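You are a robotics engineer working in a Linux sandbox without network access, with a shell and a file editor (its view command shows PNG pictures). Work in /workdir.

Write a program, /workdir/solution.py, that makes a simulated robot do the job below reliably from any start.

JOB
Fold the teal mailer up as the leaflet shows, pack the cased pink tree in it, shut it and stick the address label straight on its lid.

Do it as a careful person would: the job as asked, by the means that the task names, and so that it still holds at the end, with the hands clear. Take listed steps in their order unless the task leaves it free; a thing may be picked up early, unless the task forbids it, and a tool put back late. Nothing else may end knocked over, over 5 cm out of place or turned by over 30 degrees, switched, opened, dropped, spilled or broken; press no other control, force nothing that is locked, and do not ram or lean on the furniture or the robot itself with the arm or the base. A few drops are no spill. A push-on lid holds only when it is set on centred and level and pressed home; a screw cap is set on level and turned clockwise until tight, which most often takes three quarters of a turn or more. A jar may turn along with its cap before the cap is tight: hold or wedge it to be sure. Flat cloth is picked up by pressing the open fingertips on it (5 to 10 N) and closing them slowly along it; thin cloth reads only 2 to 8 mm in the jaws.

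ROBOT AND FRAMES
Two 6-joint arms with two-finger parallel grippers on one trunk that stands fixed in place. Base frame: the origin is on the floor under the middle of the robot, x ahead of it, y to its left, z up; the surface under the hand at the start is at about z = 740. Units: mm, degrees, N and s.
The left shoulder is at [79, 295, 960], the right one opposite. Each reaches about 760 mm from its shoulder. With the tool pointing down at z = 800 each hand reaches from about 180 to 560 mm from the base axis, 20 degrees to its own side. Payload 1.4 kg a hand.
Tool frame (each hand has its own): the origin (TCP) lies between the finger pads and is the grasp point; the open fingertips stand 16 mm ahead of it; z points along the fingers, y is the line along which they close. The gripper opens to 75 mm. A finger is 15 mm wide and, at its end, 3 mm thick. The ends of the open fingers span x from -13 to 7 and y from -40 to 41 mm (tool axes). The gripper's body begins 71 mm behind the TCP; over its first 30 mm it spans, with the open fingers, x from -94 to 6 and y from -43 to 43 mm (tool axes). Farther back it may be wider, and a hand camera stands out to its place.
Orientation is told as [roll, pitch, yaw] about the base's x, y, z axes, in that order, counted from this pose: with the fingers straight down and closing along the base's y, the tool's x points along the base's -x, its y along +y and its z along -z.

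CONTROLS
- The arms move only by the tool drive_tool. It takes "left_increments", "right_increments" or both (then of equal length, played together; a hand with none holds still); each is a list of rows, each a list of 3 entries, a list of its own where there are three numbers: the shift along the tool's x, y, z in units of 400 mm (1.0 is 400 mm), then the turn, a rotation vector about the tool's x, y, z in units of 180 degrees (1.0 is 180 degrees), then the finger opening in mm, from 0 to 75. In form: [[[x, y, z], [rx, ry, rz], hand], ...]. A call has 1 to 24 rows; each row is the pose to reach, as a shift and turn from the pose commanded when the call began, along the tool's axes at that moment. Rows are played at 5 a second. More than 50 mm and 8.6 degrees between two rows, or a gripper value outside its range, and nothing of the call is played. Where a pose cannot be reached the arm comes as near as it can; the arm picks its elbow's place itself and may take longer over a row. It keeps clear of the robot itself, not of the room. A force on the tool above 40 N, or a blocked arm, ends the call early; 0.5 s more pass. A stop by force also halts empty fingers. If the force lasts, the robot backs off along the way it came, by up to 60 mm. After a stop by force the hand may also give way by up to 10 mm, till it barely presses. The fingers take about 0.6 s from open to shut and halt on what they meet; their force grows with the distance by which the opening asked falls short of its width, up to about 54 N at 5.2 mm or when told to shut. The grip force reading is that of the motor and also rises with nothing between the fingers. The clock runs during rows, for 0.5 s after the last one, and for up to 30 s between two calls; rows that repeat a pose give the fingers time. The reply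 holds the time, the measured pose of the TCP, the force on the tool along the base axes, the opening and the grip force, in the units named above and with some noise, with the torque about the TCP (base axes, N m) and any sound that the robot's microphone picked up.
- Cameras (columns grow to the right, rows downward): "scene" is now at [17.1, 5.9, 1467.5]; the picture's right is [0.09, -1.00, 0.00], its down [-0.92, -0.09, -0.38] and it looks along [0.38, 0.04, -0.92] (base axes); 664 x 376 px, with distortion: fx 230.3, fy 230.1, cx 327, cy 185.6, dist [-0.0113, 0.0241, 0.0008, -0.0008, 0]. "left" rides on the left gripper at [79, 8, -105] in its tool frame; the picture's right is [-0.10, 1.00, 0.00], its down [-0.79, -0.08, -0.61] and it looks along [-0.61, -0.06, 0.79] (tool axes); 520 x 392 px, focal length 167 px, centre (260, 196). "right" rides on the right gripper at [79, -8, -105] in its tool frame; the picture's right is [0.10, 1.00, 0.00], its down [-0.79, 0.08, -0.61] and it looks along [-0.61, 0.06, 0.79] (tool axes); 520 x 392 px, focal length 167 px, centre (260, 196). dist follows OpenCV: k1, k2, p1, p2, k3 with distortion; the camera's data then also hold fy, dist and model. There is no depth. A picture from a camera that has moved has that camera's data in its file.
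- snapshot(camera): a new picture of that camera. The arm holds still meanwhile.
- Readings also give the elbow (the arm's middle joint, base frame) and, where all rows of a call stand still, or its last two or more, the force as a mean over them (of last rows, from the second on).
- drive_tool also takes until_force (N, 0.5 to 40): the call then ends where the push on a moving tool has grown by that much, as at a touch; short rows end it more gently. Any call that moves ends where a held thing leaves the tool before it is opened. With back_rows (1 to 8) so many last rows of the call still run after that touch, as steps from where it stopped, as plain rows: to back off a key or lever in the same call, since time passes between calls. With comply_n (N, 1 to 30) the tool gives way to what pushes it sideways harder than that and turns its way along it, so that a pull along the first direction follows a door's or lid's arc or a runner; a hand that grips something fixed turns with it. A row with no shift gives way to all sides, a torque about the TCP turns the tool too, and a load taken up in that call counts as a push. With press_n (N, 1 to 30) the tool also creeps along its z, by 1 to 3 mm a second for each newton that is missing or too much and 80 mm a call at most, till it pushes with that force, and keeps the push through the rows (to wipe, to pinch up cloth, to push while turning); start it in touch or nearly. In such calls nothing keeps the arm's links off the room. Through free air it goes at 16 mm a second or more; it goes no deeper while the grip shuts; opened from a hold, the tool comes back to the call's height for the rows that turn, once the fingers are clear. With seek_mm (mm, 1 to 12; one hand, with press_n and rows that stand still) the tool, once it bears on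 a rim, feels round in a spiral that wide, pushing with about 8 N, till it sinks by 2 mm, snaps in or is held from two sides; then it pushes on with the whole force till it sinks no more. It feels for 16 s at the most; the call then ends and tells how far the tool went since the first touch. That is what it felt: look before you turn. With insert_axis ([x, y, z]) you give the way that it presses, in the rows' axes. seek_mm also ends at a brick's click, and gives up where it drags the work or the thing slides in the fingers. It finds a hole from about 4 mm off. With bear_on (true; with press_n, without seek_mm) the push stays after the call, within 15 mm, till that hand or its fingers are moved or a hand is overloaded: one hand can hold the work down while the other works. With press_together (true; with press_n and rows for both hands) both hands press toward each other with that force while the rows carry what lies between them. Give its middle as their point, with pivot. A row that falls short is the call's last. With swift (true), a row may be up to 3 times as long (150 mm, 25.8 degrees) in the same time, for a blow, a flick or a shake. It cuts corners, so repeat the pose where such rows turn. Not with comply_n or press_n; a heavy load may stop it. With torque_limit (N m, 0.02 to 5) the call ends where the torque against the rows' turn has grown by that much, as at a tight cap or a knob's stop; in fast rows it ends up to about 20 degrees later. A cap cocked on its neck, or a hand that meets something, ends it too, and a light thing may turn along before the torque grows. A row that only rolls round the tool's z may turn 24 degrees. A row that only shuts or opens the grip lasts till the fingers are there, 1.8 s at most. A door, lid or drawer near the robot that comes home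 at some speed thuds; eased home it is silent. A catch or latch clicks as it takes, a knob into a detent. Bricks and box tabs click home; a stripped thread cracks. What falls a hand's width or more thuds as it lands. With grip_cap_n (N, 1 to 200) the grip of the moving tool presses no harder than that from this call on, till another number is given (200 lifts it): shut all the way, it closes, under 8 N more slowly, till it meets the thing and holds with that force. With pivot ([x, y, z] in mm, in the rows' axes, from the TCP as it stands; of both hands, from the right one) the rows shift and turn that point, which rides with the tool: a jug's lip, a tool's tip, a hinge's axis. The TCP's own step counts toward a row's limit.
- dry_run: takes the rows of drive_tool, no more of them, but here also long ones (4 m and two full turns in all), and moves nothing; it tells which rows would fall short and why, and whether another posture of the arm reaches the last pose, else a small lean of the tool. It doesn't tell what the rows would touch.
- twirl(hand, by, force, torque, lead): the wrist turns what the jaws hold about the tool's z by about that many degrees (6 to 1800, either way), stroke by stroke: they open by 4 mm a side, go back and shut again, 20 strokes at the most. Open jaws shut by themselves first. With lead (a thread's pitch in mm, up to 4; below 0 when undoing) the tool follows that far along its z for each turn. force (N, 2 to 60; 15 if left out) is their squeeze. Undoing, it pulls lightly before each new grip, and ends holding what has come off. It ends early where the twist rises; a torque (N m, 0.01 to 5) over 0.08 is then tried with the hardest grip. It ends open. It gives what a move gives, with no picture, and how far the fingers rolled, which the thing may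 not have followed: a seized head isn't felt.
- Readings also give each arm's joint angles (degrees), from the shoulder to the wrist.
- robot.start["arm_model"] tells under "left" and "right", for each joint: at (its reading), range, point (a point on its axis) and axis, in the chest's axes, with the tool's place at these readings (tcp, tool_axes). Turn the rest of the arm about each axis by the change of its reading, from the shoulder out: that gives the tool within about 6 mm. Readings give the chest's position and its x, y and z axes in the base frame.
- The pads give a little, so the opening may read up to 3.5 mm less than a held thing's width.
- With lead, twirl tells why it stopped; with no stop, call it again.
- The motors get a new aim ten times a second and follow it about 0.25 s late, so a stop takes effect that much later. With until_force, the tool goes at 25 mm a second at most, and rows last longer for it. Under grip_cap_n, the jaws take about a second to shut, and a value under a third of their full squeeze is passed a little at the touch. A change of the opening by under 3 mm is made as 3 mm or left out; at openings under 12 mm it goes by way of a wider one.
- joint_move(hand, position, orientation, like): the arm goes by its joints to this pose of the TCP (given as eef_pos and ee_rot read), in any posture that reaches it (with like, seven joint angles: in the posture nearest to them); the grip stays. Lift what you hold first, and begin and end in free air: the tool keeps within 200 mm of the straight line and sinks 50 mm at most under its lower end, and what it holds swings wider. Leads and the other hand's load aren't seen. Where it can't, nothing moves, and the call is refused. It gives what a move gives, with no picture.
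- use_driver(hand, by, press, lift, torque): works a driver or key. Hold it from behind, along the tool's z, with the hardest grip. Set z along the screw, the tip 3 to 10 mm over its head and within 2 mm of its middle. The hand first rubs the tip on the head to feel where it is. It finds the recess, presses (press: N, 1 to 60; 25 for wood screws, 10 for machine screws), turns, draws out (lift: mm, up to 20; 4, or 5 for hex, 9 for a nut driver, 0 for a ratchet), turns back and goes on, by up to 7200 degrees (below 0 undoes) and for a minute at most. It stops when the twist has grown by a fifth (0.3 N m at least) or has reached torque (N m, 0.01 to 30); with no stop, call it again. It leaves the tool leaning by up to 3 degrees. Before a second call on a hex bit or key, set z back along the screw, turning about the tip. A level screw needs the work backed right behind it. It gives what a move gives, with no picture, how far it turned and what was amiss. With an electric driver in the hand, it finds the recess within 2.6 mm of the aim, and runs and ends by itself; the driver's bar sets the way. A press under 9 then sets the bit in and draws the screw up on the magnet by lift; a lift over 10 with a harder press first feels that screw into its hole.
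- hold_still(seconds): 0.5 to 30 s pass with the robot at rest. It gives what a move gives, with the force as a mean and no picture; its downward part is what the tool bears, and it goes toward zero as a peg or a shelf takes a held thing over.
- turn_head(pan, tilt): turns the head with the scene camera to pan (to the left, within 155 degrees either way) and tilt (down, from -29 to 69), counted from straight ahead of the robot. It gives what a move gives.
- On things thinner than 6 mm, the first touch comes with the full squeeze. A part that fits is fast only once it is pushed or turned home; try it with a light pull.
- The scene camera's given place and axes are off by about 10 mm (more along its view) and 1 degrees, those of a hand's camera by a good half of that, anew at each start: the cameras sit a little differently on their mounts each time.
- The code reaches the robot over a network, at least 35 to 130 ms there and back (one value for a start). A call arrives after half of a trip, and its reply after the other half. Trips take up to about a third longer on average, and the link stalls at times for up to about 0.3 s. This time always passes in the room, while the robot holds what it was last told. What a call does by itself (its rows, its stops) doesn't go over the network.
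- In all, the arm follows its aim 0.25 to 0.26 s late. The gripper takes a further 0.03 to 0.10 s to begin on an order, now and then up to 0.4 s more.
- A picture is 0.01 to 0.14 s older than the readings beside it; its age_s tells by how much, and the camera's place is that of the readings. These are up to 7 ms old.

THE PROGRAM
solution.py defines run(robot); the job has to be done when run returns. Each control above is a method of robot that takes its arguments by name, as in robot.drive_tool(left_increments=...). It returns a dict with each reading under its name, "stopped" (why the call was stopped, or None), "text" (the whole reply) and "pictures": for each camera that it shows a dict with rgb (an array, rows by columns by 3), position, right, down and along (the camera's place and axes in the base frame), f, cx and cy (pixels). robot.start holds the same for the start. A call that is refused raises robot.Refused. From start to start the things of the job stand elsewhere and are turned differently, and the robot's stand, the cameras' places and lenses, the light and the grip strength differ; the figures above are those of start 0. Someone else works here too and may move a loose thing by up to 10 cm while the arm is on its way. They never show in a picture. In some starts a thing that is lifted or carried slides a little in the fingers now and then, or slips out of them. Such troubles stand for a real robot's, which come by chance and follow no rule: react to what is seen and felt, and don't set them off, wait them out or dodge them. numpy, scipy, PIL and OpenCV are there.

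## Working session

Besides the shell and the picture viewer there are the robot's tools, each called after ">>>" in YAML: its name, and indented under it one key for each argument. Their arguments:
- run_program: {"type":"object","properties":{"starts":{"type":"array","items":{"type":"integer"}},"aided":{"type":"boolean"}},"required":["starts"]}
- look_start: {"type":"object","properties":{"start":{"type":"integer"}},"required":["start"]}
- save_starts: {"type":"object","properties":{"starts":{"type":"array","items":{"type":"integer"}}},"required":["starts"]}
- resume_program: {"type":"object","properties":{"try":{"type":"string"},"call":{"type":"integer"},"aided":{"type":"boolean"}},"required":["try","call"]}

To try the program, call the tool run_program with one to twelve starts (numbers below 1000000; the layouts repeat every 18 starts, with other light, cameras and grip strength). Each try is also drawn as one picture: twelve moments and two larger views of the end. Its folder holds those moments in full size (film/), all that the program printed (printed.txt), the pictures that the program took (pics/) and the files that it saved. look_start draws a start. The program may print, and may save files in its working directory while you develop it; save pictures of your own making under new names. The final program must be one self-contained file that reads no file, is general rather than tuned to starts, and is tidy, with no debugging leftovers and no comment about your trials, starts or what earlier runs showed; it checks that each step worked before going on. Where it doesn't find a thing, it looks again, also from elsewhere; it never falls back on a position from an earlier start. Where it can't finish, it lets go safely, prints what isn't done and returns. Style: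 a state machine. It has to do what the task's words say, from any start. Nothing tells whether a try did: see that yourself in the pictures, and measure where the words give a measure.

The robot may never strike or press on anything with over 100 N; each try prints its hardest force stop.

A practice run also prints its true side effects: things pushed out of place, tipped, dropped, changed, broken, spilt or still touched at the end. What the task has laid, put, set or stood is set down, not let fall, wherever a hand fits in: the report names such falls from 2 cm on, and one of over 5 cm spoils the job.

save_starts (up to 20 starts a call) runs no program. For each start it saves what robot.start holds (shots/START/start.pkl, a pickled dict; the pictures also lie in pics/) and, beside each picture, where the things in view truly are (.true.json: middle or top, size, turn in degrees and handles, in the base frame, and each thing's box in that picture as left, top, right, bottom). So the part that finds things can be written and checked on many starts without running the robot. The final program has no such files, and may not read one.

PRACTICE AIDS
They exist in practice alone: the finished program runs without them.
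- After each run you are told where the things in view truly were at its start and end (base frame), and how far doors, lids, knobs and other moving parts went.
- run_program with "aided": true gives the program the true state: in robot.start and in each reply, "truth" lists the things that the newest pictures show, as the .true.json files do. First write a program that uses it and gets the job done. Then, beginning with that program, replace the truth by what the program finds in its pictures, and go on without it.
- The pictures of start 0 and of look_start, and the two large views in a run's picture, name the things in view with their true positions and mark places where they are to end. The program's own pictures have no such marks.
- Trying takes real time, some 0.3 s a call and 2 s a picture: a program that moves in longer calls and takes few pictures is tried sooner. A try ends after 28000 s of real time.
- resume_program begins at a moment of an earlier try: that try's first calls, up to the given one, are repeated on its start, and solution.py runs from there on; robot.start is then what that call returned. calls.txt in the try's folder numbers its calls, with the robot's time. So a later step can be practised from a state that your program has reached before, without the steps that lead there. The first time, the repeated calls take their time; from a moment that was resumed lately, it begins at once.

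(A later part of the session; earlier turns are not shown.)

```bash
cd /workdir; cat src/e_body.py src/f_plan.py
```

```text
from d_belief import *

# ---------------------------------------------------------------------------
# Moving the arms to true poses, and looking
# ---------------------------------------------------------------------------


class Trouble(Exception):
    """A step has not gone as it should."""


class Stroke:
    """Poses for a tool to pass, with its opening and the force that its point `at` exerts at each."""

    def __init__(self, poses, gap=None, force=(0, 0, 0), at=None):
        self.poses, self.at = np.reshape(poses, (-1, 4, 4)), at
        self.gaps = None if gap is None else np.broadcast_to(gap, len(self.poses))
        self.forces = np.broadcast_to(force, (len(self.poses), 3))


class Arm:
    def __init__(self, hand, start):
        self.hand, self.gap = hand, 75.0
        self.read(start)
        self.adopt()
        self.given_mount = inv(self.measured) @ View(start['pictures'][hand]).given
        self.mount = self.given_mount

    def read(self, reply):
        R = Rotation.from_euler('xyz', reply[f'{self.hand}_ee_rot'], degrees=True)
        self.measured = shift(reply[f'{self.hand}_eef_pos']) @ spin(R.as_rotvec(degrees=True)) @ DOWN
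        self.q = inverse(self.hand, self.measured)
        self.opening = reply[f'{self.hand}_finger_gap']

    def adopt(self):
        """Take the measured pose as the commanded one."""
        self.command, self.goal = self.measured, self.q
        self.force, self.contact, self.lead = np.zeros(3), TIP, np.zeros(6)

    @property
    def load(self):
        """Torques of the motors beyond the arm's weight."""
        return STIFFNESS * np.radians(inverse(self.hand, self.command) - self.q)

    def lead_rows(self, goals):
        """How far each joint's command has to be ahead of it, against friction."""
        leads = []
        for step in np.diff(np.vstack([self.goal, goals]), axis=0):
            moving = abs(step) > 0.02
            self.lead = np.where(moving, np.clip(self.lead + 2 * step, -FRICTION, FRICTION), self.lead)
            leads.append(self.lead)
        return np.array(leads)


def loaded(hand, q, contact, force):
    """The joint commands with which a point of the tool exerts a force while the arm stands at q."""
    torques = (levers(hand, q, apply(forward(hand, q), contact)) @ force[..., None])[..., 0]
    return q + torques * (FLEX + np.degrees(1 / STIFFNESS))


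def plate_distance(points):
    return (points @ PLATE[:, :3].T + PLATE[:, 3]).max(-1)


def row_count(A, B, pace, turn):
    return int(np.ceil(max(norm(B[:3, 3] - A[:3, 3]) / pace, norm(rotvec(inv(A) @ B)) / turn, 1e-6)))


class Body:
    """The robot together with what is believed about it and the mailer."""

    def __init__(self, robot):
        self.robot, self.belief, self.room = robot, Belief(), None
        self.arms = {hand: Arm(hand, robot.start) for hand in SIDE}
        self.random = np.random.default_rng(0)

    def call(self, control, **arguments):
        try:
            reply = getattr(self.robot, control)(**arguments)
        except self.robot.Refused as refusal:
            raise Trouble(f'{control} was refused: {refusal}')
        if 'time_s' in reply:
            for arm in self.arms.values():
                arm.read(reply)
        return reply

    def tool(self, hand):
        arm = self.arms[hand]
        return self.belief.tool(hand, arm.q, arm.load)

    def aim(self, hand):
        return self.belief.tool(hand, self.arms[hand].goal)

    def balls(self, hand):
        arm = self.arms[hand]
        return self.belief.balls(hand, arm.q, max(arm.opening, 0), arm.load)

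    def wait(self, seconds):
        for part in np.diff(np.linspace(0, seconds, int(np.ceil(seconds / 30)) + 1)):
            self.call('hold_still', seconds=float(part))

    def play(self, tracks, rest=0, **options):
        """Play rows of (joint goals, openings, forces) for one hand or both; returns the replies' text."""
        commands, gaps = {}, {}
        for hand, (goals, openings, forces) in tracks.items():
            arm = self.arms[hand]
            q = loaded(hand, goals, arm.contact, forces) + arm.lead_rows(goals)
            commands[hand] = np.concatenate([[arm.command], forward(hand, np.clip(q, Q_MIN + 1, Q_MAX - 1))])
            gaps[hand] = np.clip(openings, 0, 75)
            arm.goal, arm.gap, arm.force = goals[-1], gaps[hand][-1], forces[-1]
        rows = []
        for i in range(len(goals)):
            count = max(row_count(C[i], C[i + 1], 48, 8.4) for C in commands.values())
            rows += [{hand: (blend(C[i], C[i + 1], (k + 1) / count), gaps[hand][i]) for hand, C in commands.items()}
                     for k in range(count)]
        rows += rest * rows[-1:]
        text = ''
        for first in range(0, len(rows), 24):
            chunk = rows[first:first + 24]
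            for hand in tracks:
                steps = inv(self.arms[hand].command) @ np.array([row[hand][0] for row in chunk])
                options[f'{hand}_increments'] = [
                    [(step[:3, 3] / 400).tolist(), (rotvec(step) / 180).tolist(), float(row[hand][1])]
                    for step, row in zip(steps, chunk)]
            reply = self.call('drive_tool', **options)
            text += reply['text']
            if reply['stopped'] or 'out of reach' in reply['text']:
                for hand in tracks:
                    self.arms[hand].adopt()
                raise Trouble(f'a move ended early: {reply["stopped"] or "out of reach"}')
            for hand in tracks:
                self.arms[hand].command = chunk[-1][hand][0]
        return text

    def move(self, strokes, pace=20, turn=5, rest=0, **options):
        """Move the tools along straight lines through the poses of their strokes."""
        keys = {}
        for hand, stroke in strokes.items():
            arm = self.arms[hand]
            arm.contact = arm.contact if stroke.at is None else stroke.at
            gaps = np.full(len(stroke.poses), arm.gap) if stroke.gaps is None else stroke.gaps
            keys[hand] = (np.concatenate([[self.aim(hand)], stroke.poses]), np.r_[arm.gap, gaps],
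                          np.vstack([arm.force, stroke.forces]))
        parts = {hand: [] for hand in keys}
        for i in range(len(stroke.poses)):
            count = max(max(row_count(poses[i], poses[i + 1], pace, turn), int(norm(forces[i + 1] - forces[i]) / 5))
                        for poses, _, forces in keys.values())
            t = np.arange(1, count + 1) / count
            for hand, (poses, gaps, forces) in keys.items():
                goals = self.belief.joints(hand, blend(poses[i], poses[i + 1], t))
                if joint_margin(goals).min() < 0:
                    raise Trouble(f'the {hand} hand cannot follow its path')
                parts[hand].append((goals, gaps[i] + t * (gaps[i + 1] - gaps[i]),
                                    forces[i] + t[:, None] * (forces[i + 1] - forces[i])))
        return self.play({hand: [np.concatenate(p) for p in zip(*parts[hand])] for hand in parts}, rest, **options)

    def go(self, hand, poses, gap=None, force=(0, 0, 0), at=None, **options):
        return self.move({hand: Stroke(poses, gap, force, at)}, **options)

    def grip(self, hand, gap, rest=3, **options):
        arm = self.arms[hand]
        return self.play({hand: (arm.goal[None], np.array([gap]), arm.force[None])}, rest, **options)

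    def settle(self, hand, pose=None, within=0.8):
        """In free air, trim the command until the fingertips are where they should be."""
        arm = self.arms[hand]
        if pose is not None:
            self.go(hand, pose, rest=1)
        for _ in range(4):
            if norm(apply(arm.measured, TIP) - apply(forward(hand, arm.goal), TIP)) < within:
                return
            miss = arm.goal - arm.q
            arm.lead = np.clip(arm.lead + miss + 0.5 * FRICTION * np.sign(miss) * (abs(miss) > 0.08), -1.2, 1.2)
            self.grip(hand, arm.gap, rest=1)

    def distances(self, centres, others):
        """Distances of points from the room, the plate and the other arm's balls."""
        room = self.room.distance(centres) if self.room else centres[..., 2] - TABLE
        squares = norm(centres)[..., None] ** 2 + norm(others[0]) ** 2 - 2 * centres @ others[0].T
        return room, plate_distance(centres), (np.sqrt(np.maximum(squares, 0)) - others[1]).min(-1) - 10

    def clearance(self, hand, q, gap):
        """Distances of an arm at the readings q from the mailer, the room, the plate and the other arm."""
        centres, radii = self.belief.balls(hand, q, gap)
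        card = card_distance(self.belief.box @ folded(self.belief.folds), centres).min(0)
        return (np.stack([card, *self.distances(centres, self.balls(OTHER[hand]))], -2) - radii).min(-1)

    def travel(self, hand, pose, gap=None):
        """Take a hand through free air to a pose, by way of other poses where the direct way is too close."""
        arm = self.arms[hand]
        gap = arm.gap if gap is None else gap
        start, end = arm.goal, self.belief.joints(hand, pose)
        if joint_margin(end) < 0:
            raise Trouble(f'the {hand} hand cannot reach its place')
        if gap < arm.gap - 3:
            self.grip(hand, gap, rest=2)
        ends = np.minimum(self.clearance(hand, np.array([start, end]), arm.gap), 25)

        def line(corners):
            rows = [np.linspace(a, b, int(abs(b - a).max() / 2) + 2)[1:] for a, b in zip(corners, corners[1:])]
            return np.vstack(rows)

        def lack(q):
            tips = apply(forward(hand, np.vstack([start, q])), TIP)
            way = np.cumsum(norm(np.diff(tips, axis=0)))[:, None]
            needed = np.minimum(np.minimum(ends[0] + way / 8, ends[1] + (way[-1] - way) / 8) - 3, 22)
            return max((needed - self.clearance(hand, q, arm.gap)).max(), -joint_margin(q).min())

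        def lifted(M, height, lean):
            return self.belief.joints(hand, shift(0, 0, (1 - lean) * height) @ M @ shift(0, 0, -lean * height))

        ways = [[]] + [[lifted(self.aim(hand), height, lean), lifted(pose, height, lean)]
                       for height in (40, 90, 150, 220) for lean in (0, 0.5, 1)]
        best = (np.inf, None)
        for attempt in range(250):
            way = ways[attempt] if attempt < len(ways) else [
                lifted(shift(self.random.normal(0, 30, 3)) @ M, *self.random.uniform((20, 0), (200, 1)))
                for M in (self.aim(hand), pose)]
            if attempt >= len(ways) and attempt % 2:
                way.insert(1, np.mean(way, 0) + self.random.normal((0, -10, -10, 0, 0, 0), 18))
            q = line([start, *way, end])
            best = min(best, (lack(q), q), key=lambda b: b[0])
            if best[0] <= 0:
                break
        if best[0] > 12:
            raise Trouble(f'no free way for the {hand} hand')
        q = best[1]
        tools = forward(hand, np.vstack([start, q]))
        effort = np.cumsum(np.maximum(norm(np.diff(tools[:, :3, 3], axis=0)) / 36,
                                      norm(rotvec(inv(tools[:-1]) @ tools[1:])) / 8))
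        marks = np.linspace(0, effort[-1], int(effort[-1]) + 2)[1:]
        q = vec(*[np.interp(marks, np.r_[0, effort], column) for column in np.vstack([start, q]).T])
        self.play({hand: (q, np.full(len(q), arm.gap), np.zeros((len(q), 3)))}, rest=1)
        if gap != arm.gap:
            self.grip(hand, gap, rest=2)

    def snapshot(self, camera):
        return View(self.call('snapshot', camera=camera)['pictures'][camera])

    def camera(self, name, view, x=None):
        """The true pose of the camera that took a picture just now."""
        if name == 'scene':
            return self.belief.scene(view.given, x)
        arm = self.arms[name]
        return self.belief.tool(name, inverse(name, view.given @ inv(arm.given_mount)), arm.load, x) @ arm.mount

    def fit(self, name, view):
        parts = [self.balls(hand) for hand in SIDE]
        riding = np.concatenate([np.full(len(radii), hand == name) for hand, (_, radii) in zip(SIDE, parts)])
        noise = np.repeat((0.3, 0.03) if name == 'scene' else (0.7, 0.15), 3)
        return self.belief.fit(view, lambda x: self.camera(name, view, x),
                               [np.concatenate(p) for p in zip(*parts)], riding, noise)

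    def look(self, name, view=None):
        """Learn from a picture if the mailer fits it; a poor fit is tried again from other first guesses."""
        view, belief = view or self.snapshot(name), self.belief
        prior, best = belief.x, None
        loose = np.r_[belief.BOX, belief.FOLDS]
        for attempt in range(7):
            belief.x = prior.copy()
            if attempt:
                belief.x[loose] += self.random.multivariate_normal(0 * loose, 2 * belief.P[np.ix_(loose, loose)])
            for _ in range(3):
                fit = self.fit(name, view)
                fit.start, step = belief.x, fit.gain @ fit.change
                if abs(step).max() < 3:
                    break
                belief.x = belief.x + step
            if best is None or fit.share * fit.agrees.sum() > 1.1 * best.share * best.agrees.sum():
                best = fit
            if best.share > 0.75:
                break
        best.good = best.share > 0.5 and best.agrees.sum() > 30
        belief.x = best.start if best.good else prior
        if best.good:
            belief.accept(best)
        return best
from e_body import *

# ---------------------------------------------------------------------------
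# Choosing how a hand is turned. Paths are written for the left hand in the mailer's
# frame; for the right hand they are mirrored.
# ---------------------------------------------------------------------------

MIRROR = {'left': np.eye(4), 'right': np.diag([1.0, -1.0, 1.0, 1.0])}
SAME_SIDE = {'left': np.arange(len(PANELS)),
             'right': np.array([INDEX[' '.join(OTHER.get(word, word) for word in p.name.split())] for p in PANELS])}
FINGER_DEPTH = np.tile(16 - FINGER_BALLS[:, 2], 2)
ROOM_NEEDED = np.r_[np.interp(FINGER_DEPTH, (3, 11, 22, 68), (-3, -1.5, 0, 4)), np.full(len(BODY_BALLS), 6),
                    np.full(sum(map(len, ARM_BALLS)), 12)]
TIP_CORNERS = np.array([(x, y, 16.0) for x in (-8, 6) for y in (-1.7, 1.7)])
TURNS = np.array([posed((0, 0, 0), yaw, pitch, roll, at=np.zeros(3))
                  for yaw in range(-180, 180, 15) for pitch in range(-60, 61, 10) for roll in range(-60, 61, 10)
                  if np.hypot(pitch, roll) < 66])


def pressing(newtons):
    return np.array([0.0, 0.0, -newtons])


def creased(folds, **angles):
    folds = folds.copy()
    for name, angle in angles.items():
        folds[INDEX[name.replace('_', ' ')]] = angle
    return folds


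def frame_of(name, folds):
    return folded(folds)[INDEX[name]]


def poking(point, direction, turns=TURNS):
    """Poses of a shut hand, turned every way, whose foremost corner touches a point."""
    corners = carry(turns, TIP_CORNERS)
    depth = corners @ direction
    weight = np.exp(depth - depth.max(-1, keepdims=True))
    middle = (corners * weight[..., None]).sum(-2) / weight.sum(-1, keepdims=True)
    return shift(point - middle - (depth.max(-1) - middle @ direction)[..., None] * direction) @ turns


class Path:
    """Stages of a move, each with the poses that the tool could take, its opening and the crease angles.
    The fingers may touch the panels named. A free path may change from one way to another."""

    def __init__(self, stages, touching=(), free=False, bias=0.0, contact=TIP, press=0):
        poses, gaps, folds = zip(*stages)
        self.poses = np.array(np.broadcast_arrays(*poses)).reshape(len(stages), -1, 4, 4)
        self.gaps, self.folds = np.array(gaps, float), np.array(folds)
        self.touching, self.free, self.bias = [INDEX[name] for name in touching], free, bias
        self.contact, self.press = contact, press


class Plan:
    """The best way along a path for a hand and a pose of the mailer; its slack is below 0 where it is too tight."""

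    def __init__(self, body, hand, path, box, others, passing=()):
        self.hand, self.path, self.belief = hand, path, body.belief
        boxes = np.broadcast_to(box, (len(path.poses), 4, 4))
        q = body.belief.joints(hand, boxes[:, None] @ MIRROR[hand] @ path.poses @ MIRROR[hand])
        slack = joint_margin(q) - 4
        cost = np.full(slack.shape, 1e6) - 1e3 * np.minimum(slack, 0)
        for i, (box, gap, folds) in enumerate(zip(boxes, path.gaps, path.folds)):
            ways = np.flatnonzero((slack[i] if path.free else slack.min(0)) > -2)
            if not len(ways):
                self.slack, self.cost = min(slack.max(1).min(), -2), 1e6
                return
            centres, radii = body.belief.balls(hand, q[i, ways], gap)
            card = card_distance(box @ folded(folds[SAME_SIDE[hand]]), centres)
            card[SAME_SIDE[hand][path.touching], :, :FINGERS] = 99
            for state in passing:
                card = np.minimum(card, card_distance(box @ folded(state), centres))
            other = others[i] if isinstance(others, list) else others
            spare = np.stack([card.min(0), *body.distances(centres, other)], -2) - radii - ROOM_NEEDED
            margin = slack[i, ways]
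            if path.press:
                command = loaded(hand, q[i, ways], TIP, pressing(path.press))
                margin = np.minimum(margin, joint_margin(command) - 3)
                sunk = plate_distance(arm_balls(hand, command, gap)[0]) - radii - 6
                spare[:, 2] = np.minimum(spare[:, 2], sunk)
            slack[i, ways] = np.minimum(spare.min((1, 2)), margin)
            cost[i, ways] = (np.exp(-np.maximum(spare, -30) / 3).sum((1, 2)) + np.exp(-margin / 3)
                             + 3 * np.exp(-margin / 8) + np.exp(-np.maximum(spare[:, 2:].min((1, 2)), 0) / 15))
        cost += path.bias
        self.ways = self.smoothest(cost) if path.free else np.full(len(cost), cost.sum(0).argmin())
        stages = np.arange(len(cost))
        self.local, self.q = path.poses[stages, self.ways], q[stages, self.ways]
        self.contact = apply(MIRROR[hand], np.broadcast_to(path.contact, (cost.shape[1], 3))[self.ways[-1]])
        self.slack, self.cost = slack[stages, self.ways].min(), cost[stages, self.ways].mean()

    def smoothest(self, cost):
        """The cheapest sequence of ways that turns little from stage to stage."""
        kept = np.argsort(cost, 1)[:, :500]
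        turns = [self.path.poses[i, ways, :3, :3].reshape(-1, 9) for i, ways in enumerate(kept)]
        total, back = cost[0, kept[0]], []
        for i in range(1, len(cost)):
            angle = np.degrees(np.arccos(np.clip((turns[i] @ turns[i - 1].T - 1) / 2, -1, 1)))
            sums = total + (angle / 12) ** 2 + 1e3 * (angle > 27)
            back.append(sums.argmin(1))
            total = sums.min(1) + cost[i, kept[i]]
        choice = [total.argmin()]
        for link in back[::-1]:
            choice.append(link[choice[-1]])
        return kept[np.arange(len(cost)), choice[::-1]]

    @property
    def poses(self):
        """The poses in the room, for the place where the mailer is now believed to be."""
        return self.belief.box @ MIRROR[self.hand] @ self.local @ MIRROR[self.hand]

    def balls(self):
        """The arm's balls at each stage."""
        return [self.belief.balls(self.hand, q, gap) for q, gap in zip(self.q, self.path.gaps)]
```

```bash
cd /workdir; cat src/g_paths.py src/h_hands.py
```

```text
from f_plan import *

# ---------------------------------------------------------------------------
# The paths that fold the mailer
# ---------------------------------------------------------------------------

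OVERBEND = 138.0   # card keeps about six tenths of a bend, so a wall bent this far stands nearly upright


def finger_corner(side, gap):
    return HEEL + (0, side * 0.52 * gap, 0)


def choices(*options):
    return [grid.ravel() for grid in np.meshgrid(*options)]


def pinch_path(folds, point, yaw, inner, width, run_up, crease, touching, pitch, stiff):
    """One finger presses `run_up` short of a point of a crease, the other takes the edge `width` beyond it.
    The hand rolls over and the edge rises with it, while the pressing finger slides into the crease; it must
    not get there first. `inner` is the side of the tool that the pressing finger is on. A stiff crease that
    is still flat wants the whole fingertip against the edge, so a small pitch."""
    def stage(roll, height, short, slack=0):
        gap = (width + short + slack - 3) / 1.04
        place = shift(np.add(point, (0, 0, height + 2.5 * sind(roll))))
        pose = place @ posed(apply(spin(0, 0, yaw), (0, inner * short, 0)), yaw, pitch,
                             -inner * roll, finger_corner(inner, gap))
        return pose, gap, creased(folds, **{crease: max(roll, 0) + rest})

    rest = folds[INDEX[crease]]
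    shorts = np.linspace(run_up - 1, 0, int((run_up - 1) / 3.2) + 1)
    start = np.linspace(-2.5, 19.5, 12)
    return Path([stage(-2.5, height, run_up, 7) for height in (40, 6, 0)]
                + [stage(roll, 0, shorts[i * len(shorts) // len(start)]) for i, roll in enumerate(start)]
                + [stage(roll, 0, 0, -4) for roll in np.linspace(21.5, 47, 4)],
                touching, bias=-pitch * (0.15 if stiff and rest < 4 else 0.01),
                contact=finger_corner(inner, width), press=16)


PITCHES = (-1, -5, -10, -17, -25, -35)


def front_pinch(folds):
    along, pitch = choices((-40, 30, 70), PITCHES)
    return pinch_path(folds, vec(-59, along, CARD), -90, 1, 57.6, 16, 'front',
                      ('bottom', 'front', 'left front ear', 'right front ear'), pitch, True)


def back_pinch(folds):
    """The outer finger stands in the notch between an ear and a wing."""
    return pinch_path(folds, (61.9, 105, CARD), -86, -1, 50.8, 14, 'back',
                      ('left outer', 'bottom', 'back', 'left back ear', 'left wing'), np.array(PITCHES), True)


def side_pinch(folds):
    return pinch_path(folds, (-10, 153, CARD), 0, -1, 55.5, 8, 'left inner', ('left outer', 'left top', 'left inner'),
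                      np.array(PITCHES), False)


def front_roll(folds):
    """The hand takes the raised front wall and turns with it."""
    def stage(wall, depth, gap, lead=0, back_off=0):
        state = creased(folds, front=wall)
        hold = posed(vec(-59 - depth, along, CARD / 2), -90, pitch, 90 - lead) @ shift(0, 0, -back_off)
        return frame_of('front', state) @ hold, gap, state

    along, pitch = choices((-50, -25, 25, 50), (-5, -15, -25, -35, -45))
    rest = folds[INDEX['front']]
    lead = np.clip(75 - rest, 0, 36)
    return Path([stage(rest, 44, 30, lead, 40), stage(rest, 44, 30, lead)]
                + [stage(a, 38, 3) for a in np.linspace(rest + lead, OVERBEND, 8)]
                + [stage(a, 38, 3) for a in np.linspace(OVERBEND, 86, 5)[1:]] + [stage(86, 38, 30, 0, 45)],
                ('front', 'left front ear', 'right front ear'))


def back_roll(folds, last=OVERBEND):
    """The hand takes a wing and carries the lid round the back wall's crease, so that the lid stays straight."""
    pitch, bend = choices((-25, -35, -45, -55, -65, -75), (0, 10, 20))

    def stage(angle, back_off, gap):
        state = creased(folds, back=angle)
        wing = nudge(vec(0, 0, 0, bend * np.clip((90 - angle) / 60, 0, 1), 0, 0), (0, 76.5, CARD / 2))
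        hold = posed((186, 100, CARD / 2), -90, pitch, -90) @ shift(0, 0, -back_off)
        return frame_of('lid', state) @ wing @ hold, gap, state

    rest = folds[INDEX['back']]
    crease = apply(inv(stage(90, 0, 3)[0]), (59, 85, 59))
    return Path([stage(rest, 50, 36), stage(rest, 0, 36)]
                + [stage(a, 0, 3) for a in np.linspace(rest, last, 12)]
                + [stage(a, 0, 3) for a in np.linspace(last, 0.62 * last, 6)[1:]] + [stage(0.62 * last, 50, 36)],
                ('left wing', 'lid', 'tuck'), bias=bend / 10, contact=crease)


def ear_poke(folds, wall):
    """A fingertip pushes an ear round its crease."""
    name = f'left {wall} ear'

    def stage(angle, away):
        state = creased(folds, **{name: angle})
        M = frame_of(name, state)
        return poking(apply(M, (81 if wall == 'back' else -81, 124, -away)), M[:3, 2]), 0, state

    rest = folds[INDEX[name]]
    return Path([stage(rest, 14)] + [stage(a, 0) for a in np.linspace(rest, OVERBEND, 8)], free=True)


def side_roll(folds):
    """A finger sweeps the side up and over the ears; then the hand straddles the double wall."""
    def stage(outer, top, inner, reach, lean, gap, away=0):
        state = creased(folds, left_outer=outer, left_top=top, left_inner=inner)
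        point = apply(frame_of('left inner', state), (-8, 153 + reach, -away))
        return posed(point, 0, np.array([-10, -20, -30, -40]), -lean, finger_corner(-1, gap)), gap, state

    rest = folds[[INDEX['left outer'], INDEX['left top'], INDEX['left inner']]]
    return Path([stage(*rest, 80, 45, 0, 2), stage(*rest, 62, 50, 0, 12), stage(*rest, 44, 52, 0, 8),
                 stage(10, 5, 30, 42, 52, 0, 2), stage(25, 8, 32, 38, 45, 0, 2), stage(45, 12, 34, 35, 35, 0, 2),
                 stage(65, 18, 36, 33, 22, 0, 2), stage(82, 25, 40, 32, 15, 30, 2), stage(89, 40, 50, 32, 15, 50),
                 stage(89, 55, 60, 32, 15, 44), stage(89, 70, 72, 32, 8, 33), stage(89, 85, 83, 36, 0, 22),
                 stage(90, 90, 90, 38, 0, 10)],
                ('left outer', 'left top', 'left inner', 'left front ear', 'left back ear'))


def hold_path(folds, points, touching, press=15, lean=52, count=1):
    """The shut fingers come down on one of the points and stay there for `count` stages."""
    turns = TURNS[TURNS[:, 2, 2] < -cosd(lean)]
    poses = np.concatenate([poking(np.array(point), np.array([0, 0, -1.0]), turns) for point in points])
    return Path([(shift(0, 0, 12) @ poses, 0, folds)] + count * [(poses, 0, folds)], touching, press=press)
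from g_paths import *

# ---------------------------------------------------------------------------
# Single actions of the hands
# ---------------------------------------------------------------------------

NOBODY = (np.array([[0, 0, 1e4]]), np.zeros(1))
FOLLOWED = 0.8   # share of a dragging fingertip's way that the card follows


def rest_angle(bend):
    """Where a crease comes to rest after a bend."""
    return max(0.64 * (bend - 10), 0)


class Hands(Body):
    def folds(self, hand):
        """The crease angles, with the hand's own side named left."""
        return self.belief.folds[SAME_SIDE[hand]]

    def park(self, hand):
        self.travel(hand, posed((300, 430 * SIDE[hand], 1020), 25 * SIDE[hand], -20))

    def approach(self, plan):
        """Go to the first pose of a plan, and look from there to place the hand exactly."""
        self.travel(plan.hand, plan.poses[0], plan.path.gaps[0])
        self.look(plan.hand)
        self.arms[plan.hand].contact = plan.contact
        self.settle(plan.hand, plan.poses[0])

    def follow(self, plan, first, last, gap=None, **options):
        gap = plan.path.gaps[first:last] if gap is None else gap
        return self.go(plan.hand, plan.poses[first:last], gap, **options)

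    def bear(self, hand, newtons):
        self.go(hand, self.aim(hand), force=pressing(newtons), rest=1)

    def withdraw(self, hand, distance=30):
        self.go(hand, self.aim(hand) @ shift(0, 0, -distance))

    def hold(self, plan):
        self.approach(plan)
        self.follow(plan, 1, 2, pace=8)
        self.bear(plan.hand, plan.path.press)

    def lag(self, hand, direction):
        """How far the tool trails its aim along a direction, and the push that would make up for it."""
        arm = self.arms[hand]
        lag = (apply(self.aim(hand), arm.contact) - apply(self.tool(hand), arm.contact)) @ direction
        lever = levers(hand, arm.q, apply(arm.measured, arm.contact)) @ direction
        return lag, lag / (1e3 * lever ** 2 @ (1 / STIFFNESS + np.radians(FLEX)))

    def strive(self, hand, poses, gaps, pushes, limit=8.0):
        """Follow poses against about these forces along the way; push more or less as the tool trails or leads.
        Returns how far it trails at the end."""
        arm, extra = self.arms[hand], 0.0
        ways = unit(np.diff(apply(np.concatenate([[self.aim(hand)], poses]), arm.contact), axis=0))
        steps = list(zip(poses, np.broadcast_to(gaps, len(poses)), np.broadcast_to(pushes, len(poses)), ways))
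        for i, (pose, gap, push, way) in enumerate(steps + 3 * steps[-1:]):
            self.go(hand, pose, gap, np.clip(push + extra, -1, limit) * way, pace=10, turn=4, rest=1)
            lag, missing = self.lag(hand, way)
            extra = np.clip(extra + 0.8 * missing, -1 - push, limit - push)
            if i >= len(steps) - 1 and lag < 1.2:
                break
        return lag

    def drag(self, plans, boxes):
        """Slide the mailer through these poses under a fingertip of each hand. The tips slip a little,
        so each part of the way begins with a look."""
        for plan in plans:
            self.hold(plan)
        for i, box in enumerate([*boxes, boxes[-1], boxes[-1]]):
            start, strokes = self.belief.box, {}
            miss = spot(inv(start) @ box)
            if i >= len(boxes) and norm(miss * (1, 1, 2.5)) < 7:
                break
            tips = np.array([apply(self.tool(plan.hand), TIP) for plan in plans])
            for plan, tip, way in zip(plans, tips, (carry(box @ inv(start), tips) - tips) / FOLLOWED):
                pose = shift(way) @ nudge(vec(0, 0, 0, 0, 0, miss[2]), apply(self.aim(plan.hand), TIP))
                force = plan.path.press * (0.5 * way / max(norm(way), 8) - (0, 0, 1))
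                strokes[plan.hand] = Stroke([self.aim(plan.hand), pose @ self.aim(plan.hand)], force=force)
            self.move(strokes, pace=10, turn=3, rest=1)
            moved = tips + FOLLOWED * (np.array([apply(self.tool(plan.hand), TIP) for plan in plans]) - tips)
            turn = wrap(atand(*(moved[1] - moved[0])[1::-1]) - atand(*(tips[1] - tips[0])[1::-1]))
            self.belief.expect_box(shift(moved.mean(0)) @ spin(0, 0, turn) @ shift(-tips.mean(0)) @ start, 4, 2.5)
            if not any(self.look(camera).good for camera in ('scene', *SIDE)):
                break
        for plan in plans:
            self.let_go(plan.hand)
        self.belief.expect_box(None, 2, 1)

    def let_go(self, hand, height=15):
        """Take the push off a fingertip where it is, and lift it."""
        here = self.tool(hand)
        self.go(hand, [here, shift(0, 0, height) @ here], rest=1)

    def pinch(self, plan):
        """Crease a flat panel, so that its edge stands off the table; tells if the edge followed."""
        hand, arm, gaps = plan.hand, self.arms[plan.hand], plan.path.gaps
        self.approach(plan)
        self.settle(hand, plan.poses[1])
        self.follow(plan, 2, 3)
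        self.bear(hand, plan.path.press)
        self.grip(hand, gaps[3], rest=1, grip_cap_n=14)
        inward = unit(apply(plan.poses[2], arm.contact) - apply(plan.poses[2], arm.contact * (1, -1, 1)))
        force = plan.path.press * (0.15 * inward - (0, 0, 1))
        self.follow(plan, 3, -3, force=force, turn=2.5)
        if arm.opening > gaps[-1] + 0.7:
            self.follow(plan, -3, None, force=force, turn=3, rest=10)
        held = arm.opening > gaps[-1] + 0.7
        here = self.tool(hand)
        self.go(hand, [here, shift(0, 0, 12) @ here, shift(0, 0, 30) @ here], gap=[arm.gap, 75, 75], pace=6,
                grip_cap_n=200)
        return held

    def roll(self, plan, lever=None):
        """Take a panel between the fingers, bend it over, bring it back to its rest and let go."""
        hand, gaps = plan.hand, plan.path.gaps
        top = np.ptp(plan.path.folds, axis=0).argmax()
        top = plan.path.folds[:, top].argmax() + 1
        self.approach(plan)
        self.follow(plan, 1, 2, pace=10, rest=1)
        self.grip(hand, 12, rest=0, grip_cap_n=40)
        self.follow(plan, 2, 3, gap=0, rest=4)
        if not 1 < self.arms[hand].opening < 9:
            raise Trouble('the fingers have missed the card')
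        if lever:
            angles = plan.path.folds[3:top, INDEX['back']]
            self.strive(hand, plan.poses[3:top], 0, 200 * (angles / 140) ** 0.7 / lever)
        else:
            self.follow(plan, 3, top, gap=0, force=pressing(2), pace=15, turn=4)
        self.wait(10)
        self.follow(plan, top, -1, gap=0, pace=15, turn=4)
        self.grip(hand, gaps[-1], grip_cap_n=200)
        self.follow(plan, -1, None)
```

```bash
cd /workdir; cat src/c_sight.py src/d_belief.py
```

```text
from scipy.optimize import least_squares
from b_mailer import *

# ---------------------------------------------------------------------------
# Pictures
# ---------------------------------------------------------------------------


class View:
    """A picture with its lens, the pose given for its camera, and its colours balanced."""

    def __init__(self, picture):
        self.given = shift(picture['position'])
        self.given[:3, :3] = np.c_[picture['right'], picture['down'], picture['along']]
        self.focal = np.array([picture['f'], picture.get('fy', picture['f'])])
        self.centre = np.array([picture['cx'], picture['cy']])
        self.lens = picture.get('dist', (0, 0, 0, 0, 0))
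        rgb = np.asarray(picture['rgb'], np.float32)
        self.size = np.array(rgb.shape[1::-1])
        top, spread = rgb.max(2), np.ptp(rgb, axis=2)
        grey = rgb[(spread < 0.3 * top) & (top > 70) & (top < 240)]
        if len(grey) > 2000:
            rgb = rgb / np.median(grey / grey.mean(1, keepdims=True), 0)
        self.rgb, self.light = rgb, rgb.mean(2)
        self.teal = rgb[..., 1:].mean(2) - rgb[..., 0]

    def project(self, camera, points):
        p = apply(inv(camera), points)
        x, y = np.moveaxis(p[..., :2] / np.maximum(p[..., 2:], 1e-3), -1, 0)
        k1, k2, p1, p2, k3 = self.lens
        r = np.minimum(x * x + y * y, 4)
        k = 1 + k1 * r + k2 * r * r + k3 * r ** 3
        return self.centre + self.focal * vec(x * k + 2 * p1 * x * y + p2 * (r + 2 * x * x),
                                              y * k + 2 * p2 * x * y + p1 * (r + 2 * y * y))

    def shows(self, pixels, border=3):
        return ((pixels > border) & (pixels < self.size - 1 - border)).all(-1)

    def across(self, camera, points, tangents, outward):
        """Pixels of points on a rim, and the rim's outward normals in the picture."""
        u = self.project(camera, points)
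        t = unit(self.project(camera, points + 0.1 * tangents) - u)
        n = vec(t[:, 1], -t[:, 0])
        scale = 10 * ((self.project(camera, points + 0.1 * outward) - u) * n).sum(1)
        return u, n * np.sign(scale)[:, None], np.maximum(abs(scale), 1e-3)


def sample(image, pixels):
    pixels = np.clip(pixels, -1e4, 1e4).astype(np.float32)
    return cv2.remap(image, pixels[..., 0], pixels[..., 1], cv2.INTER_LINEAR, borderMode=cv2.BORDER_REPLICATE)


def profiles(image, pixels, normals, offsets):
    """The image along each normal, smoothed along the rim."""
    line = pixels[:, None] + normals[:, None] * offsets[:, None]
    side = vec(-normals[:, 1], normals[:, 0])[:, None]
    return sum(sample(image, line + k * side) for k in (-1, 0, 1)) / 3


def fall(profile):
    """How much a profile of half-pixel steps drops at each of them."""
    drop = np.zeros_like(profile)
    drop[:, 2:-2] = (profile[:, :-4] + profile[:, 1:-3] - profile[:, 3:-1] - profile[:, 4:]) / 2
    return drop


def peak(values, best, offsets):
    rows, best = np.arange(len(best)), best.clip(1, len(offsets) - 2)
    a, b, c = (values[rows, best + k] for k in (-1, 0, 1))
    return offsets[best] + np.clip(0.25 * (a - c) / np.minimum(a - 2 * b + c, -1e-6), -0.5, 0.5)


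# ---------------------------------------------------------------------------
# Where a hand's camera sits, from the outline of its fingers
# ---------------------------------------------------------------------------

FINGER_BACK = np.array([(-53, 23), (-44, 19.5), (-32, 14.7), (-20, 9.7), (-10, 6), (-2, 4.8), (5, 3.6),
                        (12, 2.4), (16, 1.7)]).T
FINGER_SLOPE = np.array([(-32, -43.6), (-20, -35.5), (-10, -29.5), (0, -23), (8, -17.1), (14, -10.6)]).T


def finger_outline(gap):
    """Points on the fingers' outline as the camera sees it, with tangents and outward directions."""
    rows, half = [], 0.52 * gap
    for s in (1, -1):
        for z in np.arange(14, -50, -2.0):
            below, here, above = np.interp([z - 0.5, z, z + 0.5], *FINGER_BACK)
            rows.append([(6 + (16 - z) / 64, s * (half + here), z), (0, s * (below - above), -1), (0, s, 0)])
        rows += 6 * [[(6, s * (half + 0.85), 16), (0, 1, 0), (0, 0, 1)]]
        if gap > 60:
            rows += [[(np.interp(z, *FINGER_SLOPE), s * half, z), (-1, 0, -1), (-1, 0, 0)]
                     for z in np.arange(10, -30, -2.0)]
            rows += [[(x, s * (half + 23), -62), (1, 0, 0), (0, 0, -1)] for x in np.arange(4, -15, -2.0)]
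    return np.array(rows, float).transpose(1, 0, 2)


def fit_mount(nominal, shots):
    """The camera's true pose on the tool, and the share of the outline that agrees with it."""
    def attempt(d):
        for reach in (12, 8, 5, 3, 2, 2):
            offsets, found = np.arange(-reach - 2, reach + 2.1, 0.5), []
            for view, gap in shots:
                points, tangents, outward = finger_outline(gap)
                u, n, _ = view.across(nominal @ nudge(d), points, tangents, outward)
                rise = -fall(profiles(view.light, u, n, offsets))
                edge = u + n * peak(rise, rise.argmax(1), offsets)[:, None]
                found.append((view, points, edge, n, rise.max(1) > 20))

            def misses(d):
                return np.concatenate([np.where(seen, ((view.project(nominal @ nudge(d), p) - edge) * n).sum(1), 9)
                                       for view, p, edge, n, seen in found])

            d = least_squares(lambda d: np.r_[misses(d), d[3:] / 0.4], d, loss='cauchy',
                              f_scale=max(0.3, reach / 8), max_nfev=12).x
        return np.mean(abs(misses(d)) < 0.7), nominal @ nudge(d)

    share, mount = max((attempt(np.array([0, 0, z, 0, 0, 0.0])) for z in (-12, 0, 12)), key=lambda a: a[0])
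    return mount, share


# ---------------------------------------------------------------------------
# Fitting the mailer's rims to a picture
# ---------------------------------------------------------------------------

def ray_entry(planes, eye, rays):
    """Where rays enter a convex body, in ray lengths (inf for a miss), and by which plane."""
    slope = rays @ planes[:, :3].T
    t = -(planes[:, 3] + planes[:, :3] @ eye) / np.where(slope == 0, 1e-12, slope)
    inward, leave = np.where(slope < 0, t, -np.inf), np.where(slope >= 0, t, np.inf).min(1)
    enter = inward.max(1)
    return np.where((enter < leave) & (leave > 0), enter, np.inf), inward.argmax(1)


def first_card(frames, eye, points):
    """Along rays through points: distance (1 at the point), the panel met, and if by a face."""
    depth, which, face = np.full(len(points), np.inf), np.full(len(points), -1), np.zeros(len(points), bool)
    for i, (panel, M) in enumerate(zip(PANELS, frames)):
        t, plane = ray_entry(panel.planes, apply(inv(M), eye), (points - eye) @ M[:3, :3])
        nearer = t < depth
        depth[nearer], which[nearer], face[nearer] = t[nearer], i, plane[nearer] < 2
    return depth, which, face


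def behind_balls(eye, points, centres, radii):
    rays, offsets = unit(points - eye), centres - eye
    outside = norm(offsets) > radii + 8
    offsets, radii = offsets[outside], radii[outside]
    along = rays @ offsets.T
    return ((along > 0) & (along < norm(points - eye)[:, None] + radii)
            & (norm(offsets) ** 2 - along ** 2 < (radii + 2) ** 2)).any(1)


class Rims:
    """The rims of teal faces that a camera, posed in the mailer's frame, ought to show."""

    def __init__(self, view, camera, folds, balls):
        self.view, self.camera, self.frames = view, camera, folded(folds)
        eye = camera[:3, 3]
        height = (apply(inv(self.frames), eye)[:, 2] - CARD / 2)[RIM_PANEL]
        M = self.frames[RIM_PANEL]
        points = apply(M, RIM + vec(0, 0, CARD * (height > 0)))
        outward = np.einsum('nij,nj->ni', M[:, :3, :3], RIM_NORMAL)
        u, n, scale = view.across(camera, points, np.cross(M[:, :3, 2], outward), outward)
        k = np.flatnonzero(view.shows(u) & (apply(inv(camera), points)[:, 2] > 20) & (scale > 0.16)
                           & (abs(height) > 0.12 * norm(points - eye)))
        k = k[~behind_balls(eye, points[k], *balls)]
        step = outward[k] / scale[k, None]
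        _, inner, inner_face = first_card(self.frames, eye, points[k] - 2.2 * step)
        depth, _, outer_face = first_card(self.frames, eye, points[k] + 1.1 * step)
        k = k[(inner == RIM_PANEL[k]) & inner_face & (~outer_face | RIM_IN_SLOT[k] & (scale[k] > 0.5))
              & (depth > 0.97)]
        self.points, self.pixels, self.normals, self.panel = points[k], u[k], n[k], RIM_PANEL[k]

    def jacobian(self, about):
        """Pixels that each sample moves outward as the camera is nudged and the creases turn."""
        slope = vec(*[100 * ((self.view.project(self.camera, self.points + 0.01 * e) - self.pixels)
                             * self.normals).sum(1) for e in np.eye(3)])
        J = np.c_[-slope, -np.radians(np.cross(self.points - about, slope)), np.zeros((len(slope), len(PANELS)))]
        for i, (panel, M) in enumerate(zip(PANELS, self.frames)):
            moment = np.cross(self.points - apply(M, panel.pivot), slope)
            J[:, 6 + i] = np.radians(moment @ (M[:3, :3] @ panel.axis)) * RIDES_ON[self.panel, i]
        return J

    def search(self, reach):
        """Offsets to the nearest clear step from teal to something else, and where there is one."""
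        offsets = np.arange(-np.ceil(reach.max()) - 4, np.ceil(reach.max()) + 4.1, 0.5)
        teal, light = (profiles(image, self.pixels, self.normals, offsets)
                       for image in (self.view.teal, self.view.light))
        drop, inside = fall(teal), np.roll(teal, 4, 1)
        outside = np.minimum(np.roll(teal, -2, 1), np.roll(teal, -4, 1))
        step = ((drop >= np.roll(drop, 1, 1)) & (drop > np.roll(drop, -1, 1)) & (drop > 0.15 * inside)
                & (inside > np.maximum(0.4 * np.roll(light, 4, 1), 8)) & (outside < 0.62 * inside)
                & (abs(offsets) <= reach[:, None]))
        score = step * np.minimum(2 * drop / np.maximum(inside, 1), 1) * np.exp(-1.4 * (offsets / reach[:, None]) ** 2)
        return peak(drop, score.argmax(1), offsets), score.max(1) > 0


class Fit:
    """The change of the camera's pose and of the crease angles that best explains a picture."""

    def __init__(self, view, camera, folds, prior, about, hiders, rounds=9):
        self.change, self.spread, self.share = np.zeros(len(prior)), prior, 0.0
        self.rims, self.agrees = None, np.zeros(0, bool)
        change, doubt, known = np.zeros(len(prior)), prior, inv(prior)
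        for _ in range(rounds):
            moved = nudge(change, about)
            rims = Rims(view, moved @ camera, folds + change[6:], hiders(moved))
            if len(rims.panel) < 10:
                return
            J = rims.jacobian(about + change[:3])
            reach = np.clip(2.5 * np.sqrt(np.einsum('ni,ij,nj->n', J, doubt, J)), 2, 45)
            offset, found = rims.search(reach)
            step = np.zeros(len(prior))
            for narrow in (0.6, 0.36, 0.24, 0.15, 0.12, 0.12):
                width = np.maximum(reach * narrow, 0.6)
                weight = found / (1 + ((offset - J @ step) / width) ** 2) ** 2 / (4 * width ** 2)
                information = (J.T * weight) @ J + known
                step = np.linalg.solve(information, (J.T * weight) @ offset - known @ change)
            change = change + step
            doubt = 3 * inv(information) + 0.3 * doubt
        self.change, self.spread, self.rims = change, inv(information), rims
        self.agrees = found & (abs(offset - J @ step) < 1.2)
        self.share = self.agrees.mean()

    def support(self, name):
        """How many rim samples of a panel agree with the picture, and how many ought to."""
        own = self.rims.panel == INDEX[name] if self.rims else np.zeros(0, bool)
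        return int(self.agrees[own].sum()), int(own.sum())


def top_view(view, camera, image, cells, height=TABLE):
    """An image laid flat on a level plane, and where the picture covers it."""
    pixels = view.project(camera, vec(cells[..., 0], cells[..., 1], height))
    return sample(image, pixels), view.shows(pixels, 1)


def find_blank(view, camera, hidden):
    """Pose of the flat blank: its outline is tried at every place and turn on a top view."""
    cell = 5.0
    cells = vec(*np.meshgrid(np.arange(-150, 1000, cell), np.arange(-650, 650, cell), indexing='ij'))
    share, covered = top_view(view, camera, view.teal / np.maximum(view.light, 20), cells)
    unseen = ~covered | hidden(vec(cells[..., 0], cells[..., 1], TABLE).reshape(-1, 3)).reshape(covered.shape)
    evidence = np.where(unseen, 0, np.where(share > 0.4, 1, -1)).astype(np.float32)
    best = (-np.inf, None)
    for yaw in range(-180, 180, 2):
        stencil = np.zeros((131, 131), np.uint8)
        for panel in PANELS:
            corners = carry(spin(0, 0, yaw), panel.corners)[:, 1::-1] / cell + 65
            cv2.fillConvexPoly(stencil, np.rint(16 * corners).astype(np.int32), 1, shift=4)
        stencil = 2.0 * stencil - cv2.dilate(stencil, np.ones((7, 7), np.uint8))
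        score = cv2.matchTemplate(evidence, stencil.astype(np.float32), cv2.TM_CCORR) / abs(stencil).sum()
        i, j = np.unravel_index(score.argmax(), score.shape)
        best = max(best, (score[i, j], on_table(*cells[i + 65, j + 65], yaw)), key=lambda b: b[0])
    return best
from c_sight import *

# ---------------------------------------------------------------------------
# What is believed about the arms, the cameras and the mailer: one Kalman filter
# ---------------------------------------------------------------------------

PLATE = np.array([(1, 0, 0, -165), (-1, 0, 0, -80), (0, 1, 0, -410), (0, -1, 0, -410), (0, 0, 1, -852),
                  (0, 0, -1, 785)], float)   # the plate that carries both arms


class Belief:
    JOINTS = {'left': slice(0, 6), 'right': slice(6, 12)}
    SEAT = {'left': slice(12, 18), 'right': slice(18, 24)}
    STAND, SCENE, BOX, FOLDS = slice(24, 30), slice(30, 36), slice(36, 42), slice(42, 42 + len(PANELS))

    def __init__(self):
        sigma = np.r_[2 * [1.5, 1.5, 1.5, 2, 2, 2], 2 * [1.5, 1.5, 1.5, 0.3, 0.3, 0.3], 5, 5, 5, 0.5, 0.7, 0.5,
                      10, 10, 14, 1, 1, 1, 20, 20, 0.1, 0.03, 0.03, 4, np.full(len(PANELS), 0.2)]
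        self.x, self.P = np.zeros(len(sigma)), np.diag(sigma ** 2)
        self.x[self.STAND][4] = -0.6
        self.anchor = on_table(0, 0, 0)

    def seat(self, hand, x):
        return nudge(x[..., self.STAND], (60, 0, 960)) @ nudge(x[..., self.SEAT[hand]], shoulder(hand))

    def links_at(self, hand, q, load, x=None):
        """The angles that the links truly have at the readings q."""
        x = self.x if x is None else x
        return q + x[..., self.JOINTS[hand]] - FLEX * (weight_torque(hand, q) + load)

    def tool(self, hand, q, load=0, x=None):
        x = self.x if x is None else x
        return self.seat(hand, x) @ forward(hand, self.links_at(hand, q, load, x))

    def joints(self, hand, M):
        """The readings at which the unloaded tool truly has the pose M."""
        q = inverse(hand, inv(self.seat(hand, self.x)) @ M) - self.x[self.JOINTS[hand]]
        return q + FLEX * weight_torque(hand, q)

    def balls(self, hand, q, gap, load=0):
        centres, radii = arm_balls(hand, self.links_at(hand, q, load), gap)
        return apply(self.seat(hand, self.x), centres), radii

    def scene(self, given, x=None):
        return given @ nudge((self.x if x is None else x)[..., self.SCENE])

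    def box_at(self, x):
        return self.anchor @ nudge(x[..., self.BOX])

    @property
    def box(self):
        return self.box_at(self.x)

    @property
    def folds(self):
        return self.x[self.FOLDS]

    def fold(self, name):
        return self.folds[INDEX[name]]

    def reset(self, index, value, sigma):
        self.x[index], self.P[index, :], self.P[:, index] = value, 0, 0
        self.P[index, index] = np.square(sigma)

    def expect_fold(self, name, angle, sigma):
        self.reset(self.FOLDS.start + INDEX[name], angle, sigma)

    def expect_box(self, pose=None, slide=0.0, turn=0.0, tilt=0.05):
        """The mailer may have moved on the table, to about this pose."""
        self.anchor = on_table(*spot(self.box if pose is None else pose))
        index = self.BOX.start + np.arange(6)
        self.x[index] = 0
        self.P[index, index] += np.square([slide, slide, 0, 0, 0, turn])
        self.reset(index[2:5], 0, [0.1 + tilt, tilt, tilt])

    def fit(self, view, camera_at, balls, riding, noise):
        """Fit the mailer to a picture. camera_at(x) is the camera's pose for states x;
        balls hide things, and those marked riding move with the camera."""
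        states = self.x + 1e-3 * np.vstack([0 * self.x, np.eye(len(self.x))])
        cameras = inv(self.box_at(states)) @ camera_at(states)
        about = apply(cameras[0], (0, 0, 120))
        moves = cameras[1:] @ inv(cameras[0])
        H = np.c_[1e3 * (apply(moves, about) - about), 1e3 * rotvec(moves), np.eye(len(self.x))[:, self.FOLDS]].T
        prior = H @ self.P @ H.T + np.diag(np.r_[noise, np.full(len(PANELS), 0.2)] ** 2)
        centres = apply(inv(self.box), balls[0])

        def hiders(moved):
            return np.where(riding[:, None], apply(moved, centres), centres), balls[1]

        fit = Fit(view, cameras[0], self.folds, prior, about, hiders)
        fit.gain, fit.prior = self.P @ H.T @ inv(prior), prior
        return fit

    def accept(self, fit):
        self.x = self.x + fit.gain @ fit.change
        self.P = self.P - fit.gain @ (fit.prior - fit.spread) @ fit.gain.T
```

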